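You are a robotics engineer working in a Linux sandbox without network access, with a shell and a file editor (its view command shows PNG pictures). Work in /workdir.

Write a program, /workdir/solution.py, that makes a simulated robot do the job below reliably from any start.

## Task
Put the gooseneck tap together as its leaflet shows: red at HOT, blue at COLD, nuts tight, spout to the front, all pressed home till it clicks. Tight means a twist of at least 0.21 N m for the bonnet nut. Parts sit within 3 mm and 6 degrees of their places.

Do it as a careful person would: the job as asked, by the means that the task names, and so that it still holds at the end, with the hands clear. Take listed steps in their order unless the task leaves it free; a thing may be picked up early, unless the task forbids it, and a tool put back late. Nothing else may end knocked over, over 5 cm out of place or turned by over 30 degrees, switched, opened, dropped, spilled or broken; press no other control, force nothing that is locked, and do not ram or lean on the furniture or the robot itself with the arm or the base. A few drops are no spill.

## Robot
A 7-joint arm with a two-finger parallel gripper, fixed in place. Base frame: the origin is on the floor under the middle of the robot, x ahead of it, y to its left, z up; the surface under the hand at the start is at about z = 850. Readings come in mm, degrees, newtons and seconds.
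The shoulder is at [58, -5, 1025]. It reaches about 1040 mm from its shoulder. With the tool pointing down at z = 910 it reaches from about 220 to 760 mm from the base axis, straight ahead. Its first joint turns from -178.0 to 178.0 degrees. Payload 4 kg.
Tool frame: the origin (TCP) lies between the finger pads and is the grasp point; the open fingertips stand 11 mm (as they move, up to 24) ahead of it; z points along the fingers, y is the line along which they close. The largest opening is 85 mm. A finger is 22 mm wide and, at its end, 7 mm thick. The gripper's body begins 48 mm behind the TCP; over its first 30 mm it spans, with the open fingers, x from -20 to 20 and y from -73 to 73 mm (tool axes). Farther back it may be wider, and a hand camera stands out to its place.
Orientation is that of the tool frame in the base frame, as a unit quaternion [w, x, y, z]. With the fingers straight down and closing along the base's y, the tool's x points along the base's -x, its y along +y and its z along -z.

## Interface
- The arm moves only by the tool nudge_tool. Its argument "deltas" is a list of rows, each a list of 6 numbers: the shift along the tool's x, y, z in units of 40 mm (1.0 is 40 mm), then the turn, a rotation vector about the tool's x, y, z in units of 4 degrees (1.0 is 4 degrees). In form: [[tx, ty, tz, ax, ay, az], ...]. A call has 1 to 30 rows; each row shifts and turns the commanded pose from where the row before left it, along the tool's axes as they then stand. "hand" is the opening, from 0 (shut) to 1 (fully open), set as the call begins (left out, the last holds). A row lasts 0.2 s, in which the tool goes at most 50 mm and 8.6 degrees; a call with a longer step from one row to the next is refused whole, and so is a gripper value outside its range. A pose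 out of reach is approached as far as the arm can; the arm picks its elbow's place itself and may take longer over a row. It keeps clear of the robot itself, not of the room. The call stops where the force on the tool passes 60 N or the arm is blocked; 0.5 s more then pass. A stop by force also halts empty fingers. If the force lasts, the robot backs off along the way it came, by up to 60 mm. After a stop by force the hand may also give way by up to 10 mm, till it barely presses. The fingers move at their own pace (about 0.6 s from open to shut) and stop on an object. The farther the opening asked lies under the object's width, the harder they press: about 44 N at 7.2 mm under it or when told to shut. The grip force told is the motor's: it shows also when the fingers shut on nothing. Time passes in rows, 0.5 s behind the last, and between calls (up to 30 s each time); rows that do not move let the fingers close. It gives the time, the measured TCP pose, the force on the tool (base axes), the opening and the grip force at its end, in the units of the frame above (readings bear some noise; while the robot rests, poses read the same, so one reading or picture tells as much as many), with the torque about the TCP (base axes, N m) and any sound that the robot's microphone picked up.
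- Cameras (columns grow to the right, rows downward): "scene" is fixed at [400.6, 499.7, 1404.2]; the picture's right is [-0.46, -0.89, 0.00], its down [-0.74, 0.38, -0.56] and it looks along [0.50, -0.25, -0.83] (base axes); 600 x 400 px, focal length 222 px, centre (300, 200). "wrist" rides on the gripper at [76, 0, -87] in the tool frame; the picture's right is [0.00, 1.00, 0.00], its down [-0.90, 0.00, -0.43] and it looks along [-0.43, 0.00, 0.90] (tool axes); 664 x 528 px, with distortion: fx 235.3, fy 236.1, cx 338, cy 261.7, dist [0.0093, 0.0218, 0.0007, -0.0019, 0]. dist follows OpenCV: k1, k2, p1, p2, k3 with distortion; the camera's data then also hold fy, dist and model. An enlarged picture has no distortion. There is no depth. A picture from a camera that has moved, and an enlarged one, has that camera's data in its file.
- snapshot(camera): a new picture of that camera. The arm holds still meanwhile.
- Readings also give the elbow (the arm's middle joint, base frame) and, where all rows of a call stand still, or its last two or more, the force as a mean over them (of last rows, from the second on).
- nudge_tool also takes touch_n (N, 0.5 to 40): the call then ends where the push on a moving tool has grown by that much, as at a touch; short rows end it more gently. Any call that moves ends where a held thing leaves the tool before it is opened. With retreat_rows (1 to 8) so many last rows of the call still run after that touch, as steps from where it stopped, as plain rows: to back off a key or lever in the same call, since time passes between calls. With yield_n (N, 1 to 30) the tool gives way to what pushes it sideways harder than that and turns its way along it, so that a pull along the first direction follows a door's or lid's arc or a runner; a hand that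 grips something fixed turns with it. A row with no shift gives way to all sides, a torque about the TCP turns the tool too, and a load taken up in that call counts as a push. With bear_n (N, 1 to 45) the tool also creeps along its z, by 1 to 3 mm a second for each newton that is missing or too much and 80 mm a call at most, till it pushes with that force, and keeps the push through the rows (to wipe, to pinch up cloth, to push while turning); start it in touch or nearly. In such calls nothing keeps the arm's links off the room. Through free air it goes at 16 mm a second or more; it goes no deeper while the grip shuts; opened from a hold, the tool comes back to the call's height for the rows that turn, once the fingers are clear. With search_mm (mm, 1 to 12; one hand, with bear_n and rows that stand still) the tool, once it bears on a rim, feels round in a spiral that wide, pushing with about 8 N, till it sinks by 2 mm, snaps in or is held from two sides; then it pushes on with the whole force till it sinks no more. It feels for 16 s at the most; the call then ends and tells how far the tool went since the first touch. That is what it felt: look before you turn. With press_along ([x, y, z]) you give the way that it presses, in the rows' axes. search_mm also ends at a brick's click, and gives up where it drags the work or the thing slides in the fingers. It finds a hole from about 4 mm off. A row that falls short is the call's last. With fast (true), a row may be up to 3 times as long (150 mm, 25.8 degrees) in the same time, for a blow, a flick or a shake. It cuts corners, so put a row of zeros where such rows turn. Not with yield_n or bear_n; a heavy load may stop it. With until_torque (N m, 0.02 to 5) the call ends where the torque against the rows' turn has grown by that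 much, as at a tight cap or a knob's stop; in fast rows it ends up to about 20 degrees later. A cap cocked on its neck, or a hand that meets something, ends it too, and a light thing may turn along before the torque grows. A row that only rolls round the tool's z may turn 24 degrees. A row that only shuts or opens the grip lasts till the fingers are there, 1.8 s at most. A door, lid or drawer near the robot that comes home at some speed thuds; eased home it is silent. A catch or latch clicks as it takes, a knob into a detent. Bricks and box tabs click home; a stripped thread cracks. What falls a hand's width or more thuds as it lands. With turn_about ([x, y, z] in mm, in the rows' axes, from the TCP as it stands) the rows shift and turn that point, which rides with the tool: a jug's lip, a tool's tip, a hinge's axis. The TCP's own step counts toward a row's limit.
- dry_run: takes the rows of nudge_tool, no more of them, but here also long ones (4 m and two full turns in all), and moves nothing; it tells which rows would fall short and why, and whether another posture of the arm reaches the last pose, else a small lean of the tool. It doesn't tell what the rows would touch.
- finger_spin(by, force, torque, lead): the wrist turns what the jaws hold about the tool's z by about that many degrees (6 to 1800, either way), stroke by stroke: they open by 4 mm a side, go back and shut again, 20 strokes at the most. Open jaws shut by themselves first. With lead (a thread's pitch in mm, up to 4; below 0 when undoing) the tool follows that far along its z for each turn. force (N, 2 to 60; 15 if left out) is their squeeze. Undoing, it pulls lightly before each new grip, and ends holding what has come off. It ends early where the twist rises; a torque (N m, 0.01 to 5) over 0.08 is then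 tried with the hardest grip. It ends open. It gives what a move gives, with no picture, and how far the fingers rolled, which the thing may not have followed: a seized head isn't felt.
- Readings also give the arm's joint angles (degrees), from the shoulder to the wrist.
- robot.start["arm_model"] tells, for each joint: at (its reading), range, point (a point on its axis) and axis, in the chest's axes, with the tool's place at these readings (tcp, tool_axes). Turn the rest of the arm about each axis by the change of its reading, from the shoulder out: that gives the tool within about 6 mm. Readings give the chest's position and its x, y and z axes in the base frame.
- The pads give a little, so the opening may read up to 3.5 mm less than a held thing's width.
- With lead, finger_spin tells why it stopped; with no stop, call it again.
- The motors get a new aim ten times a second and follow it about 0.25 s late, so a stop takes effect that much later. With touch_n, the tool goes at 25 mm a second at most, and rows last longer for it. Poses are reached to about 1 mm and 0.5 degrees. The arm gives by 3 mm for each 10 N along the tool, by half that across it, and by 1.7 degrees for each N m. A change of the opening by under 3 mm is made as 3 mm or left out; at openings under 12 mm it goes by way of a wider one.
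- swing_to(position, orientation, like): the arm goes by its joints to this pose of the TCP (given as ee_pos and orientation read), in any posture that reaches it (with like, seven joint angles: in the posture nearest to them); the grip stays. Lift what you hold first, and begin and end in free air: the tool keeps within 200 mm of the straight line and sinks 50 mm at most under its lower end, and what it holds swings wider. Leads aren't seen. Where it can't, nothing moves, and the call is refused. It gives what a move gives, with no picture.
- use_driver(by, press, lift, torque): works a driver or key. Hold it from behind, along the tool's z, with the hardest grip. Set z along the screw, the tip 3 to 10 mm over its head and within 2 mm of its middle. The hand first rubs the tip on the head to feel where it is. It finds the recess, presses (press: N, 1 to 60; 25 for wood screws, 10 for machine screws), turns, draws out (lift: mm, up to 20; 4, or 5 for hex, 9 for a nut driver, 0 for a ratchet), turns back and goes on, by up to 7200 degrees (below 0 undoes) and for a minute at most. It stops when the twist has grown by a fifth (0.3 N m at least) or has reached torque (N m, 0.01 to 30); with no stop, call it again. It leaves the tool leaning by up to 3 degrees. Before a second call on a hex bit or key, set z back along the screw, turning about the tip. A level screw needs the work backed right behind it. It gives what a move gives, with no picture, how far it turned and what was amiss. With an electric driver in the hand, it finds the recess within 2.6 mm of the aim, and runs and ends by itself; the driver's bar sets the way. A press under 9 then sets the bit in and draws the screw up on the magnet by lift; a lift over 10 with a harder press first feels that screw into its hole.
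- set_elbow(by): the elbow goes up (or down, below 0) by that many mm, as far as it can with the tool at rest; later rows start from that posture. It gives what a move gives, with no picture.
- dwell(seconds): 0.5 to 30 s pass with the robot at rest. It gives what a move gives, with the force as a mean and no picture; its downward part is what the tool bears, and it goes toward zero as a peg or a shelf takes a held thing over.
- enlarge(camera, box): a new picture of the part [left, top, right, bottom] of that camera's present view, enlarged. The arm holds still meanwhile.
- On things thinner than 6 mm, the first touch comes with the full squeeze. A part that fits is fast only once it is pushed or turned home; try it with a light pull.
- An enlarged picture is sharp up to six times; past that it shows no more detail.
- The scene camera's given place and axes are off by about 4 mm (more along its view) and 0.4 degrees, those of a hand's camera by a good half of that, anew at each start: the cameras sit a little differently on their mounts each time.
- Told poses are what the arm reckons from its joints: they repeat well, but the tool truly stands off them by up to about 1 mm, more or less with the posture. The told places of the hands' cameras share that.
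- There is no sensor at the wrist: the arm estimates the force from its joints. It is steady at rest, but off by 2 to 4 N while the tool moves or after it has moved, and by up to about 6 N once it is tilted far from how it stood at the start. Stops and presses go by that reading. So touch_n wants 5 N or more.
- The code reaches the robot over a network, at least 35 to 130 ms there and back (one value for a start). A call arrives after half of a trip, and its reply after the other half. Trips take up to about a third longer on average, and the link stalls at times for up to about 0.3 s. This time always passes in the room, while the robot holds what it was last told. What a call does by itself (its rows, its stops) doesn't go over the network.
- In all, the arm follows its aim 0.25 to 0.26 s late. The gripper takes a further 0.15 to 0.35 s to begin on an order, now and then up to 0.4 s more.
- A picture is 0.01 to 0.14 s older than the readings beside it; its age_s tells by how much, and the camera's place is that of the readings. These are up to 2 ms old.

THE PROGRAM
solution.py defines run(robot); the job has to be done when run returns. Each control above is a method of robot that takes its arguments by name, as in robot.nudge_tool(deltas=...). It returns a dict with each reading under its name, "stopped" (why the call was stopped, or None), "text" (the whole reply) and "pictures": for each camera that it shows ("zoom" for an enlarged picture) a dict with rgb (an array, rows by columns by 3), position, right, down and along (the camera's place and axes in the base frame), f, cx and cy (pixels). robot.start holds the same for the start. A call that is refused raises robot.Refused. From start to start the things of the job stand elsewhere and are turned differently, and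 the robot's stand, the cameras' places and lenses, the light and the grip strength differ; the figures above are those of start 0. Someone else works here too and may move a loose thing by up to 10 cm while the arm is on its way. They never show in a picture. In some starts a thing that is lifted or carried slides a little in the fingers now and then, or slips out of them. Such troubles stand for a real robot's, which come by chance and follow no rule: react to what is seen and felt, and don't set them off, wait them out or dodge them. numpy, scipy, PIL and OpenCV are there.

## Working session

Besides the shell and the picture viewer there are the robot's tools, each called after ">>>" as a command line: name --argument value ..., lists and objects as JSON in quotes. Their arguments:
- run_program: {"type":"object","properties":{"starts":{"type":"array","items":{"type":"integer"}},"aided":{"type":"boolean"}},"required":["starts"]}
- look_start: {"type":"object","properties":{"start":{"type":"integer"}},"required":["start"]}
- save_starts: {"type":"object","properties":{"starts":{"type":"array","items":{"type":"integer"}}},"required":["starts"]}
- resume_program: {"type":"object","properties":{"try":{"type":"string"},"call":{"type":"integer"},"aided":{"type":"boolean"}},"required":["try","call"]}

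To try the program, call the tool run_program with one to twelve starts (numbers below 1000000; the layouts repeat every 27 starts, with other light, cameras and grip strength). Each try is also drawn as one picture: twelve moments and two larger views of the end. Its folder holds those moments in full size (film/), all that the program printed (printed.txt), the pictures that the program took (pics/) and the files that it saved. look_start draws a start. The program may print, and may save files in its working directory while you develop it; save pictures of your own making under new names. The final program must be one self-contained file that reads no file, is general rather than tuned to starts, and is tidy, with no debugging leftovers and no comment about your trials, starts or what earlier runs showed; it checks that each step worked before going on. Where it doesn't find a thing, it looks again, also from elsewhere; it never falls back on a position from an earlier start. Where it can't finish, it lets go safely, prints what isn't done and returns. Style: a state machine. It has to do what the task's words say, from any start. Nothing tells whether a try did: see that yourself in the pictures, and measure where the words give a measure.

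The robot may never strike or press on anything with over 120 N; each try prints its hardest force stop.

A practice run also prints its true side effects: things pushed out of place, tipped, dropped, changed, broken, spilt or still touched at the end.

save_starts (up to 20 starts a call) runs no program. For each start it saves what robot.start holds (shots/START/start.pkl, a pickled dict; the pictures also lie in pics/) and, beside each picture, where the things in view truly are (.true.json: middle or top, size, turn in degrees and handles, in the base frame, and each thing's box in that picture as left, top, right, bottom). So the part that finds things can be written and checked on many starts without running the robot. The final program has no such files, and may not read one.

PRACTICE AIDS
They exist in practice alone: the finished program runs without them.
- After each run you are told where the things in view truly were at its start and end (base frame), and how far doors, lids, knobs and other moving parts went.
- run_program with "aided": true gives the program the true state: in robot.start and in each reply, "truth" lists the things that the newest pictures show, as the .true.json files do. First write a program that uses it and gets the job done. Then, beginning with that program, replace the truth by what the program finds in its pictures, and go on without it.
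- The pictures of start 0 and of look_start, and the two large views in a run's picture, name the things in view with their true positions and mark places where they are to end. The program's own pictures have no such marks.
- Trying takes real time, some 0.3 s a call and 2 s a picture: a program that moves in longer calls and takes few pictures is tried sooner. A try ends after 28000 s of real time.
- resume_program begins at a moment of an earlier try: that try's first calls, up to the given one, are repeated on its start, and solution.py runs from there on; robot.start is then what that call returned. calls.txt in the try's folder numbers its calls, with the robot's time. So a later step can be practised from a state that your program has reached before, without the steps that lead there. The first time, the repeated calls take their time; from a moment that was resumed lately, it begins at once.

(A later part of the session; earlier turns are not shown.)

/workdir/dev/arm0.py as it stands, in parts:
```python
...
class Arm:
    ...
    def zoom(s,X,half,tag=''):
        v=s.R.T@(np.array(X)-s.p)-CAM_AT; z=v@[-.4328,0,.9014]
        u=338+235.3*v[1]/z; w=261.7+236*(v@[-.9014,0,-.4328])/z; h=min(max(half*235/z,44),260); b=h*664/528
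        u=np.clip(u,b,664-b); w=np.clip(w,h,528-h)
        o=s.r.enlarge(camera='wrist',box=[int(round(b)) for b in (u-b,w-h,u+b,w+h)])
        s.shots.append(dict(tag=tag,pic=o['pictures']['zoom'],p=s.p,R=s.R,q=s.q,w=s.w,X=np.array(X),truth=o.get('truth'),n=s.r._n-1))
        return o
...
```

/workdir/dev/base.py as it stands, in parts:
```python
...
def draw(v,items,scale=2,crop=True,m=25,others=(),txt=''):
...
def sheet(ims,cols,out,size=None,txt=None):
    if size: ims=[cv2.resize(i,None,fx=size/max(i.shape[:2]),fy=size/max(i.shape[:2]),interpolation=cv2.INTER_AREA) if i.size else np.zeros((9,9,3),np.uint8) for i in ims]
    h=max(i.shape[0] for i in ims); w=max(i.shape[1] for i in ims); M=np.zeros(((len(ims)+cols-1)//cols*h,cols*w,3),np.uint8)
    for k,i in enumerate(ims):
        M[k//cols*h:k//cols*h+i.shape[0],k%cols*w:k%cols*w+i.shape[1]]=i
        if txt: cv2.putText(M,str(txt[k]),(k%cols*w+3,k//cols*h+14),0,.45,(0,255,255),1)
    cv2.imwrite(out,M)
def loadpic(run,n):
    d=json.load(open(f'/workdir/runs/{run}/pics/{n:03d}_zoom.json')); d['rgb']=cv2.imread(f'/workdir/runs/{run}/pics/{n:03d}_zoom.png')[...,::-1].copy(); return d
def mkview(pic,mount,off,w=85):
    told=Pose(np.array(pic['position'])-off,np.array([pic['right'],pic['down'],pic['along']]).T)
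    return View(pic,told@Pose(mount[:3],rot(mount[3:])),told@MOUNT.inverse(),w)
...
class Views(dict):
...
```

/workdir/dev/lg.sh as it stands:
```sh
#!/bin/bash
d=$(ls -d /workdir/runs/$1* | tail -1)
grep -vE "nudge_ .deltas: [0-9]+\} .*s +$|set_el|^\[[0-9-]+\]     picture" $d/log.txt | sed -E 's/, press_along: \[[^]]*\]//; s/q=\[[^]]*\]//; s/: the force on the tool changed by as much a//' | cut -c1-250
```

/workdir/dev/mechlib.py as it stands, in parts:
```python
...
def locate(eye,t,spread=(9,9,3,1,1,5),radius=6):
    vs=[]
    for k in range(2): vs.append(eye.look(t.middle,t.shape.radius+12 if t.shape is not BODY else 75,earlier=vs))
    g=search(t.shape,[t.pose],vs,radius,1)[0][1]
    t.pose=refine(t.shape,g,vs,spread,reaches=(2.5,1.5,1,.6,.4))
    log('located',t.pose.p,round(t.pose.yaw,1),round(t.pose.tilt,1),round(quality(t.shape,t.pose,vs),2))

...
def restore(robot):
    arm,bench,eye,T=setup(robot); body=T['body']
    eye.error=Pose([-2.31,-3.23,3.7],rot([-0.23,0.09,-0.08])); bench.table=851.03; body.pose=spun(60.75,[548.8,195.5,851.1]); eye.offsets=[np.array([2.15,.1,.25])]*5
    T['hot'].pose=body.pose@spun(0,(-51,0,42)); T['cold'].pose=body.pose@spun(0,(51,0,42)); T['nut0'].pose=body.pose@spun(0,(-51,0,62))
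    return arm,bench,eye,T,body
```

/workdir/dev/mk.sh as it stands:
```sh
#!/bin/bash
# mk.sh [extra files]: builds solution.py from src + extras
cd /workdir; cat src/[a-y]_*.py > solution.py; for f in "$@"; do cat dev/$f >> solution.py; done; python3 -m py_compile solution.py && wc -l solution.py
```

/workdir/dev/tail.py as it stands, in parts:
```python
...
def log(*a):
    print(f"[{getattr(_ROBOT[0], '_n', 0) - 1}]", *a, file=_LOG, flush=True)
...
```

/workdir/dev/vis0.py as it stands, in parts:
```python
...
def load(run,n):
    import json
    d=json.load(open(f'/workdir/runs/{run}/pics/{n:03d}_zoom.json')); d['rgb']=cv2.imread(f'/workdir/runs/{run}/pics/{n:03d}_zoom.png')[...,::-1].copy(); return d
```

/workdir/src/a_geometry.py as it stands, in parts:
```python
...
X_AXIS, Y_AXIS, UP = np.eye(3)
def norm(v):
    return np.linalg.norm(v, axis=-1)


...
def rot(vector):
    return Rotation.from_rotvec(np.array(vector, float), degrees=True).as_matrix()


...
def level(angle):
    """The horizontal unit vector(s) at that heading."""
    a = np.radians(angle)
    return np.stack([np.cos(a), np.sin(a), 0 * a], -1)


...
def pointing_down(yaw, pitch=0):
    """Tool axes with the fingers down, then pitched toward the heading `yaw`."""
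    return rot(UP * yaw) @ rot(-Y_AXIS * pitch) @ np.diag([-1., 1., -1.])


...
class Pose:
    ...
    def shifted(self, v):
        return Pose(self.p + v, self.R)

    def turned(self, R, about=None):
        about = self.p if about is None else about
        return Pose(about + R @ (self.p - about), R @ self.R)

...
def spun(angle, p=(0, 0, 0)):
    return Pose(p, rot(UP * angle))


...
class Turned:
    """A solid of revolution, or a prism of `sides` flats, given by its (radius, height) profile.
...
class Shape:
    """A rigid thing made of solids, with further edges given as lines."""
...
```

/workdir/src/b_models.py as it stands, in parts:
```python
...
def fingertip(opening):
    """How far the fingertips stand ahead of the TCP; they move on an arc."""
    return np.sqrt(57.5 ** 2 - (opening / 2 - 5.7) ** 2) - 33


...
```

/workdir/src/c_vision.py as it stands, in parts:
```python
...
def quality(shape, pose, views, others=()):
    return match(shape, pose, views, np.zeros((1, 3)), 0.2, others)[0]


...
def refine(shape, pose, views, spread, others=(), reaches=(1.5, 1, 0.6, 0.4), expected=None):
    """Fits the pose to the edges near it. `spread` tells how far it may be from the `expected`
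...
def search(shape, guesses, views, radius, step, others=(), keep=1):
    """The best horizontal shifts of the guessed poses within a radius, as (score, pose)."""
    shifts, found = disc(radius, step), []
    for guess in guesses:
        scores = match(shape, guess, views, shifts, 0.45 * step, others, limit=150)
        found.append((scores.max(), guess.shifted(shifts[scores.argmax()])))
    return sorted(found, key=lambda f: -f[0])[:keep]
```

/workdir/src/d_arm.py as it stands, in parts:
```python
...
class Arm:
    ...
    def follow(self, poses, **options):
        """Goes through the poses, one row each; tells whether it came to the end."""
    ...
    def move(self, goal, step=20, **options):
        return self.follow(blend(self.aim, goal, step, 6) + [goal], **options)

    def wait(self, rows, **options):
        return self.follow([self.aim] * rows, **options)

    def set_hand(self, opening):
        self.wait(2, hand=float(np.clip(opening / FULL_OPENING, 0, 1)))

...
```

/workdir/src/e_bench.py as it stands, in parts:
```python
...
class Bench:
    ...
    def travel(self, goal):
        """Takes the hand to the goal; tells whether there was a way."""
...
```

View /workdir/dev/m1.png

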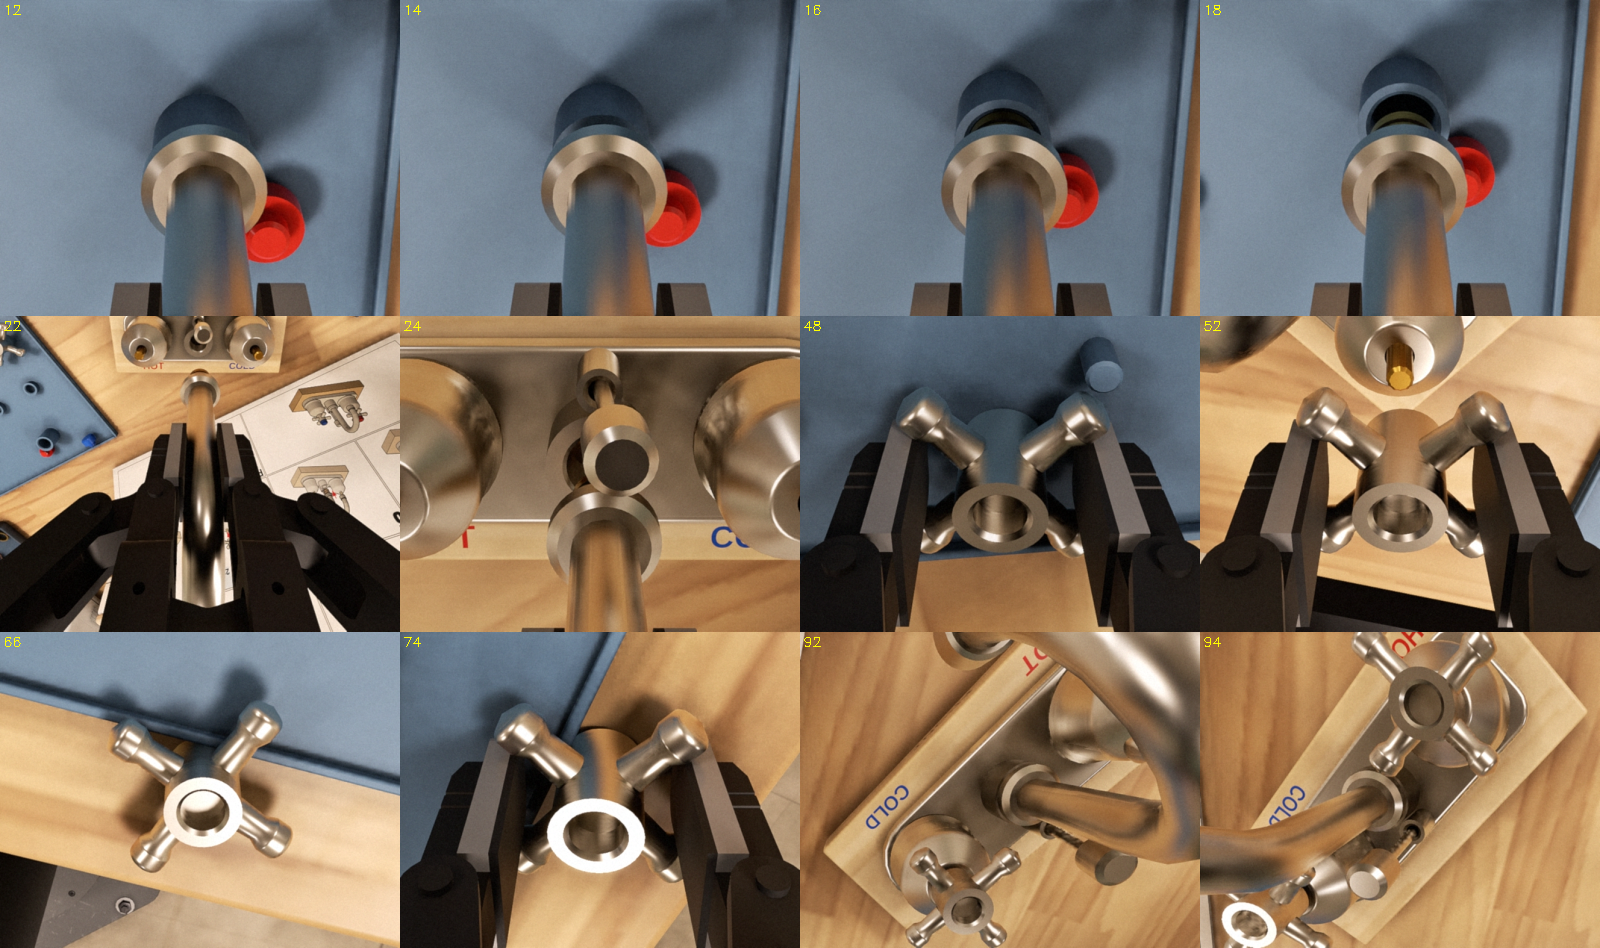

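```bash
cd /workdir/dev; cat > mech4.py <<'E'

def run(robot):
  try:
    arm,bench,eye,T,body=restore(robot)
    arm.set_hand(0)
    for k in range(14):
        arm.follow([arm.aim.turned(rot(-UP*2))]); 
        log('roll',k,round(arm.tool.yaw,1),arm.moment,arm.force,arm.opening)
    arm.follow([arm.aim.turned(rot(UP*1))]); arm.set_hand(48); log('open',arm.moment)
    arm.move(arm.aim.shifted(UP*70))
    locate(eye,body,(5,5,.3,.1,.1,9),12)
    top=body.pose@(51,0,104)
    tool=Pose(top+UP*fingertip(0),pointing_down(200)); bench.travel(tool.shifted(UP*30)); arm.set_hand(0)
    arm.move(tool.shifted(-UP*5),step=3,touch_n=6); log('touch at',arm.tool.p-tool.p)
    for f in (20,35,45):
        arm.wait(5,bear_n=f); log('bear',arm.tool.p-tool.p)
    arm.follow([arm.aim.shifted(-UP*2.5)]); arm.wait(2);log('more',arm.tool.p-tool.p,arm.force)
    arm.move(arm.aim.shifted(UP*40)); arm.set_hand(22); arm.move(tool.shifted(-UP*20),step=5,touch_n=8); arm.set_hand(0)
    for k in range(5):
        arm.follow([arm.aim.shifted(UP*1.5)]); log('pull',arm.tool.p-tool.p,arm.force)
  except Exception:
    log(traceback.format_exc()); print(traceback.format_exc())
E
./mk.sh tail.py mechlib.py mech4.py
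```

```text
978 solution.py
```

>>> resume_program --try "007_start0" --call 95

```text
start 0: the program ran to its end; ended at 293 s after 39 calls; force stops 0; side effects: faucet cartridge cold is still touched; picture: runs/012_start0/film.png
truly, at the start (base frame, mm): tap body middle [548.0, 195.0, 885.0], turned 61.0 degrees; hot cartridge middle [414.0, 434.0, 886.0], turned 151.0 degrees; bell cover middle [568.0, 507.0, 877.0], turned 155.0 degrees; cold cartridge middle [398.0, 247.0, 881.0], turned 138.0 degrees; bell cover middle [543.0, 592.0, 877.0], turned 67.0 degrees; drain pull rod middle [461.0, 560.0, 894.0], turned -90.0 degrees; bonnet nut middle [500.0, 415.0, 862.0], turned -90.0 degrees; cross handle middle [449.0, -11.0, 867.0], turned -143.0 degrees; bonnet nut middle [500.0, 485.0, 862.0], turned -90.0 degrees; cross handle middle [363.0, -128.0, 863.0], turned -21.0 degrees; cold button middle [608.0, -10.0, 864.0], turned 90.0 degrees; gooseneck spout middle [576.0, -91.0, 924.0], turned 0.0 degrees; tap trim tray middle [498.0, -107.0, 863.0], turned -90.0 degrees; gooseneck tap leaflet middle [765.0, 190.0, 983.0], turned -90.0 degrees
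truly, at the end (base frame, mm): tap body middle [554.0, 193.0, 885.0], turned 53.0 degrees; hot cartridge middle [525.0, 152.0, 923.0], turned -127.0 degrees; bell cover middle [568.0, 507.0, 877.0], turned 155.0 degrees; cold cartridge middle [585.0, 235.0, 924.0], turned 51.0 degrees; bell cover middle [543.0, 592.0, 877.0], turned 67.0 degrees; drain pull rod middle [461.0, 560.0, 894.0], turned -90.0 degrees; bonnet nut middle [524.0, 152.0, 919.0], turned -122.0 degrees; cross handle middle [449.0, -11.0, 867.0], turned -143.0 degrees; hot button middle [591.0, -76.0, 862.0], turned 169.0 degrees; bonnet nut middle [500.0, 485.0, 862.0], turned -90.0 degrees; cross handle middle [363.0, -128.0, 863.0], turned -21.0 degrees; cold button middle [608.0, -10.0, 864.0], turned 90.0 degrees; gooseneck spout middle [576.0, -91.0, 924.0], turned 0.0 degrees; gooseneck tap leaflet middle [765.0, 190.0, 983.0], turned -90.0 degrees; tap parts tray middle [500.0, 490.0, 864.0], turned -90.0 degrees; tap trim tray middle [498.0, -107.0, 863.0], turned -90.0 degrees
truly, parts that move: uv sanitizer lid turns from 0 (shut) to 105 (open) degrees: -0 at the start, -0 to -0 on the way, -0 at the end; saturday lid of the weekly pill box turns from 0 (shut) to 120 (open) degrees: -0 at the start, -0 to -0 on the way, -0 at the end; friday lid of the weekly pill box turns from 0 (shut) to 120 (open) degrees: -0 at the start, -0 to -0 on the way, -0 at the end; thursday lid of the weekly pill box turns from 0 (shut) to 120 (open) degrees: -0 at the start, -0 to -0 on the way, -0 at the end
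```

```bash
cd /workdir/dev; ./lg.sh 012
```

```text
[1]     nudge_ {deltas: 2, hand: 0.0} p=[523.7 150.2 938. ] yaw=-247 tilt=0.6 F=[0.4 1.1 2.3] M=[-0.21  0.52 -0.07] w=30.0/43.8  3.2s  
[2] roll 0 -248.0 [ 0.11 -0.3   0.32] [-0.1 -0.9  1. ] 30.0
[3] roll 1 -250.0 [ 0.21 -0.42  0.22] [-2.6 -0.6  2.3] 30.0
[4] roll 2 -251.4 [0.11 0.36 0.28] [ 0.1 -0.7  0.4] 30.0
[5] roll 3 -253.6 [ 0.42 -0.48  0.17] [-4.1 -1.1  0.7] 30.0
[6] roll 4 -255.2 [ 0.29 -0.43  0.47] [-3.8 -1.1  1.3] 30.0
[7] roll 5 -257.4 [-0.06 -0.44  0.64] [-5.9  0.8  2.4] 30.0
[8] roll 6 -259.4 [ 0.29 -0.05  0.63] [-3.9  0.   1.7] 30.0
[9] roll 7 -261.2 [ 0.09 -0.46  0.77] [-5.6  1.2  1.3] 30.5
[10] roll 8 -263.1 [ 0.1  -0.07  0.74] [-4.2  1.2  1.8] 30.5
[11] roll 9 -265.1 [ 0.03 -0.05  0.61] [-3.6  1.8  2. ] 30.5
[12] roll 10 -267.1 [-0.07 -0.05  0.72] [-3.4  1.6  2.3] 30.5
[13] roll 11 -269.2 [-0.39 -0.32  0.76] [-3.7  4.   2.7] 30.5
[14] roll 12 88.5 [-0.36 -0.26  0.61] [-3.7  4.9  2.9] 30.5
[15] roll 13 86.2 [-0.09 -0.4   0.41] [-3.   5.1  2.3] 30.5
[17]     nudge_ {deltas: 2, hand: 0.56} p=[524.4 150.7 937.6] yaw=87 tilt=0.8 F=[-0.5  1.   2.7] M=[-0.08 -0.16 -0.11] w=48.0/0.1  2.5s  
[17] open [-0.08 -0.16 -0.11]
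[22] located [555.42 192.53 851.22] 60.7 0.0 0.25
[24]     nudge_ {deltas: 2, hand: 0.0} p=[ 580.4  236.6 1009. ] yaw=-160 tilt=0.3 F=[-0.2  1.7  1. ] M=[-0.26 -0.05  0.11] w=0.0/35.6  1.3s  
[25]     nudge_ {deltas: 13, touch_n: 6} p=[580.6 236.5 978.8] yaw=-160 tilt=0.3 F=[ 0.3 -1.2  1.9] M=[0.14 0.06 0.  ] w=0.0/35.2  3.5s stopped in row 13: the force on the tool changed by as much  
[25] touch at [ 0.18 -0.48 -0.63]
[26]     nudge_ {deltas: 5, bear_n: 20} p=[580.6 236.5 978.6] yaw=-160 tilt=0.6 F=[-4.4 -3.4 19.7] M=[0.01 0.09 0.01] w=0.0/35.1  2.8s  
[26] bear [ 0.18 -0.48 -0.83]
[27]     nudge_ {deltas: 5, bear_n: 35} p=[580.4 236.5 978.4] yaw=-160 tilt=1.3 F=[-8.2 -5.  35.2] M=[-0.09  0.1   0.02] w=0.0/35.6  2.6s  
[27] bear [-0.02 -0.48 -1.03]
[28]     nudge_ {deltas: 5, bear_n: 45} p=[580.2 236.4 978.3] yaw=-161 tilt=1.5 F=[-11.7  -6.5  45. ] M=[-0.15  0.11 -0.01] w=0.0/35.1  2.7s  
[28] bear [-0.22 -0.58 -1.13]
[30] more [-0.12 -0.48 -1.33] [-12.5  -7.   47.9]
[32]     nudge_ {deltas: 2, hand: 0.26} p=[582.5 237.3 984.6] yaw=-160 tilt=0.3 F=[ 2.  -3.   0.9] M=[ 0.42  0.22 -0.14] w=22.1/0.1  1.0s  
[33]     nudge_ {deltas: 7, touch_n: 8} p=[580.  236.4 959.5] yaw=-160 tilt=0.3 F=[0.5 0.7 1.9] M=[-0.03  0.06  0.03] w=22.1/0.0  1.3s  
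[34]     nudge_ {deltas: 2, hand: 0.0} p=[581.5 232.7 959.8] yaw=-160 tilt=0.7 F=[-0.5 -5.   0.8] M=[-0.2  -0.09  0.06] w=7.9/44.4  1.7s  
[35] pull [  1.08  -4.28 -19.63] [ 0.9 -3.8 -0.8]
[36] pull [  1.18  -4.28 -19.63] [ 1.6 -3.6 -3.8]
[37] pull [  0.78  -3.88 -19.43] [ 1.1 -2.8 -4.7]
[38] pull [  0.58  -3.68 -19.33] [ 0.4 -2.4 -5.7]
[39] pull [  0.08  -3.08 -18.93] [ 0.3 -1.7 -6.9]
```

```bash
cd /workdir/dev; python3 - <<'E'
from base import *
fs=sorted(glob.glob('/workdir/runs/004_start0/pics/*zoom.png'))
sheet([cv2.imread(f) for f in fs],10,'m1.png',170,txt=[f.split('/')[-1][:3] for f in fs])
E
```

```text
(no output)
```

View /workdir/dev/m1.png

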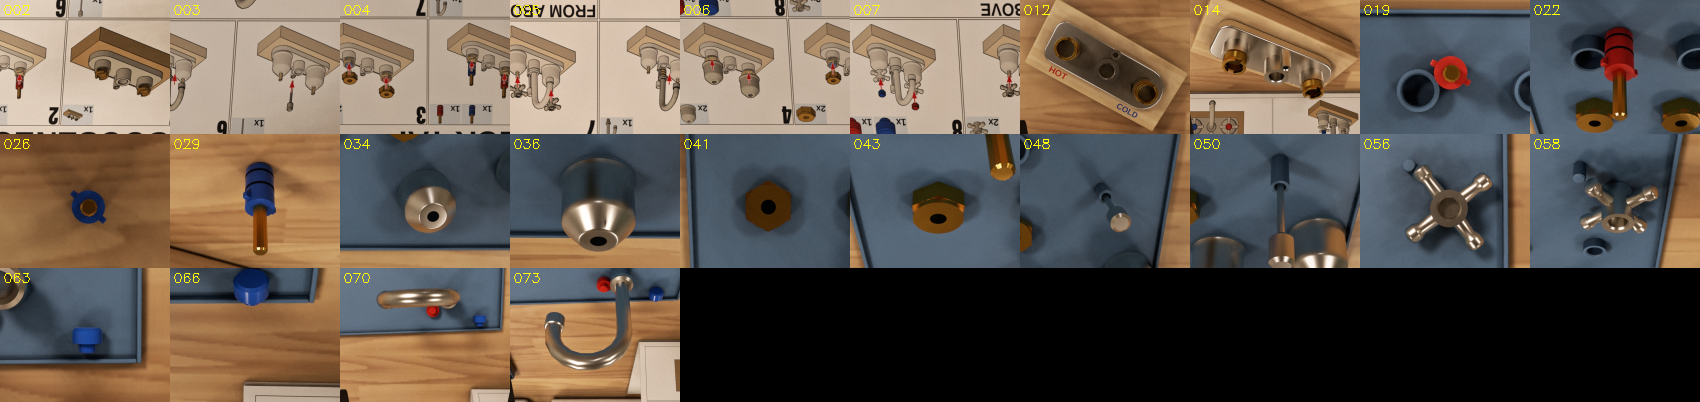

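```bash
cd /workdir/dev; cat > tune.py <<'E'
from base import *
m=pickle.load(open('mounts.pkl','rb'))[0]
print(m[4:])
O=lambda n:mkview(loadpic('004_start0',n),m[4:],np.array([2.2,.1,2.8]))
A,B,C=Views('007'),Views('009'),Views('011')
def handle(p):
    arm=[(p['r0'],9),(p['r1'],p['l1']),(p['r2'],p['l2']),(p['r2'],p['l3']),(p['r3'],p['l4'])]
    hub=Turned([(10,0),(10,24),(p['c'],24),(p['b'],23),(p['b'],18)],(1,2,3))
    return Shape([hub]+[Turned(arm,at=(0,0,p['h']),axis=level(a)) for a in (0.,90.,180.,270.)])
def bell(p): return Shape([Turned([(23,0),(p['r'],3),(p['r'],p['h']),(p['t'],45),(p['b'],45),(p['b'],40)],(2,3,4))])
def spout(p):
    R,h,r=p['R'],p['h'],p['r']
    bend=[np.array([0,-R+R*np.cos(a),h+R*np.sin(a)]) for a in np.linspace(0,np.pi,10)]
    s=[Turned([(8,0),(8,22),(13,22),(13,p['c1']),(p['c2'],p['c3']),(r,p['c3']),(r,h)],(3,4)),Turned([(p['nr'],p['n0']),(p['nr'],p['n1']),(r,p['n1']+1),(r,h)],(0,1),at=(0,-2*R,0))]
    return Shape(s+[Turned([(r,0),(r,norm(b-a))],at=a,axis=b-a) for a,b in zip(bend[:-1],bend[1:])])
def button(p): return Shape([Turned([(4.3,0),(p['p'],.7),(p['p'],p['h']),(p['r'],p['h']),(p['r'],p['h2']),(p['t'],15)],(1,3,4,5))])
def rod(p): return Shape([Turned([(p['s'],22),(p['s'],p['h0']),(p['r'],p['h1']),(p['r'],p['h2']),(p['t'],78)],(3,4))])
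jobs={
'handle':(handle,dict(r0=3.6,r1=3.2,l1=18.5,r2=4.7,l2=21.5,l3=25.5,r3=2.5,l4=27.6,c=6.6,b=5.5,h=12),[([O(56),O(58)],spun(-143,(449,-11,855)),(9,9,3,2,2,5)),([C[38],C[41]],spun(-143,(449.5,-10.5,856)),(9,9,3,2,2,5)),([C[66],C[68]],Pose((365.9,-127.6,851.1),spun(-21.6).R),(9,9,3,8,8,5))]),
'bell':(bell,dict(r=21.5,h=30,t=10.5,b=4.7),[([O(34),O(36)],spun(0,(568,507,855)),(9,9,3,.2,.2,5)),([B[22],B[24]],spun(0,(568.5,507,856)),(9,9,3,.2,.2,5)),([B[45],B[47]],spun(0,(543.5,592.5,856)),(9,9,3,.2,.2,5))]),
'spout':(spout,dict(R=34,h=99,r=7,c1=27,c2=9,c3=30,nr=9,n0=77,n1=89),[([O(70),O(73)],Pose((530,-65,855),rot([2,0,0])@spun(3).R),(9,9,3,3,3,5)),([C[2],C[4]],Pose((576.3,-55.6,855.6),rot([2,0,0])),(9,9,3,3,3,5))]),
'rod':(rod,dict(s=2.2,h0=60,r=7,h1=63,h2=76,t=5),[([O(48),O(50)],spun(0,(460,560,855)),(9,9,3,3,3,5)),([B[68],B[70]],spun(0,(460,560.8,856.6)),(9,9,3,3,3,5))]),
}
name=sys.argv[1]; f,p,groups=jobs[name]
sh=f(p); poses=[refine(sh,search(sh,[g],vs,6,1)[0][1],vs,sp,reaches=(2.5,1.5,1,.6)) for vs,g,sp in groups]
def ev(p):
    sh=f(p); P=[refine(sh,q,vs,sp,reaches=(.8,.5),expected=g) for q,(vs,g,sp) in zip(poses,groups)]
    return np.mean([quality(sh,q,vs) for q,(vs,g,sp) in zip(P,groups)]),P
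best,poses=ev(p); print(best)
for d in (.8,.4,.4,.2):
    for k in p:
        for s in (d,-d):
            moved=False
            while True:
                q=dict(p); q[k]=round(p[k]+s,2); v,P=ev(q)
                if v>best+.001: best,p,poses,moved=v,q,P,True
                else: break
            if moved: break
print(name,round(best,3),p,[(q.p,round(q.tilt,1)) for q in poses])
sh=f(p); sheet([draw(v,[(sh,q)]) for q,(vs,g,sp) in zip(poses,groups) for v in vs],3,f'tune_{name}.png',450)
E
(python3 tune.py handle; python3 tune.py rod) & (python3 tune.py bell; python3 tune.py spout); wait
```

```text
[-1.7  -1.73  2.58 -0.09 -0.03 -0.16]
0.5856503058048604
bell 0.663 {'r': 21.5, 'h': 32.0, 't': 10.5, 'b': 4.7} [(array([569.51, 507.49, 854.11]), np.float64(0.4)), (array([568.51, 507.59, 856.59]), np.float64(0.2)), (array([543.52, 592.73, 856.66]), np.float64(0.1))]
[-1.7  -1.73  2.58 -0.09 -0.03 -0.16]
0.517395821556402
handle 0.54 {'r0': 3.6, 'r1': 3.0, 'l1': 18.3, 'r2': 4.3, 'l2': 21.5, 'l3': 24.7, 'r3': 3.3, 'l4': 27.6, 'c': 6.6, 'b': 5.5, 'h': 12.8} [(array([450.22, -10.61, 854.48]), np.float64(1.8)), (array([450.18,  -9.52, 855.53]), np.float64(3.5)), (array([ 366.29, -128.24,  851.56]), np.float64(9.0))]
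[-1.7  -1.73  2.58 -0.09 -0.03 -0.16]
0.7673093135614959
rod 0.786 {'s': 2.2, 'h0': 59.6, 'r': 7, 'h1': 61.0, 'h2': 75.6, 't': 5} [(array([461.71, 561.32, 854.98]), np.float64(1.0)), (array([461.17, 559.91, 856.73]), np.float64(1.3))]
[-1.7  -1.73  2.58 -0.09 -0.03 -0.16]
0.5800699434517411
spout 0.776 {'R': 34.2, 'h': 99, 'r': 7.4, 'c1': 29.0, 'c2': 10.6, 'c3': 32.0, 'nr': 9.4, 'n0': 80.6, 'n1': 92.6} [(array([532.02, -62.57, 853.11]), np.float64(1.7)), (array([576.5 , -55.71, 854.07]), np.float64(1.9))]
```

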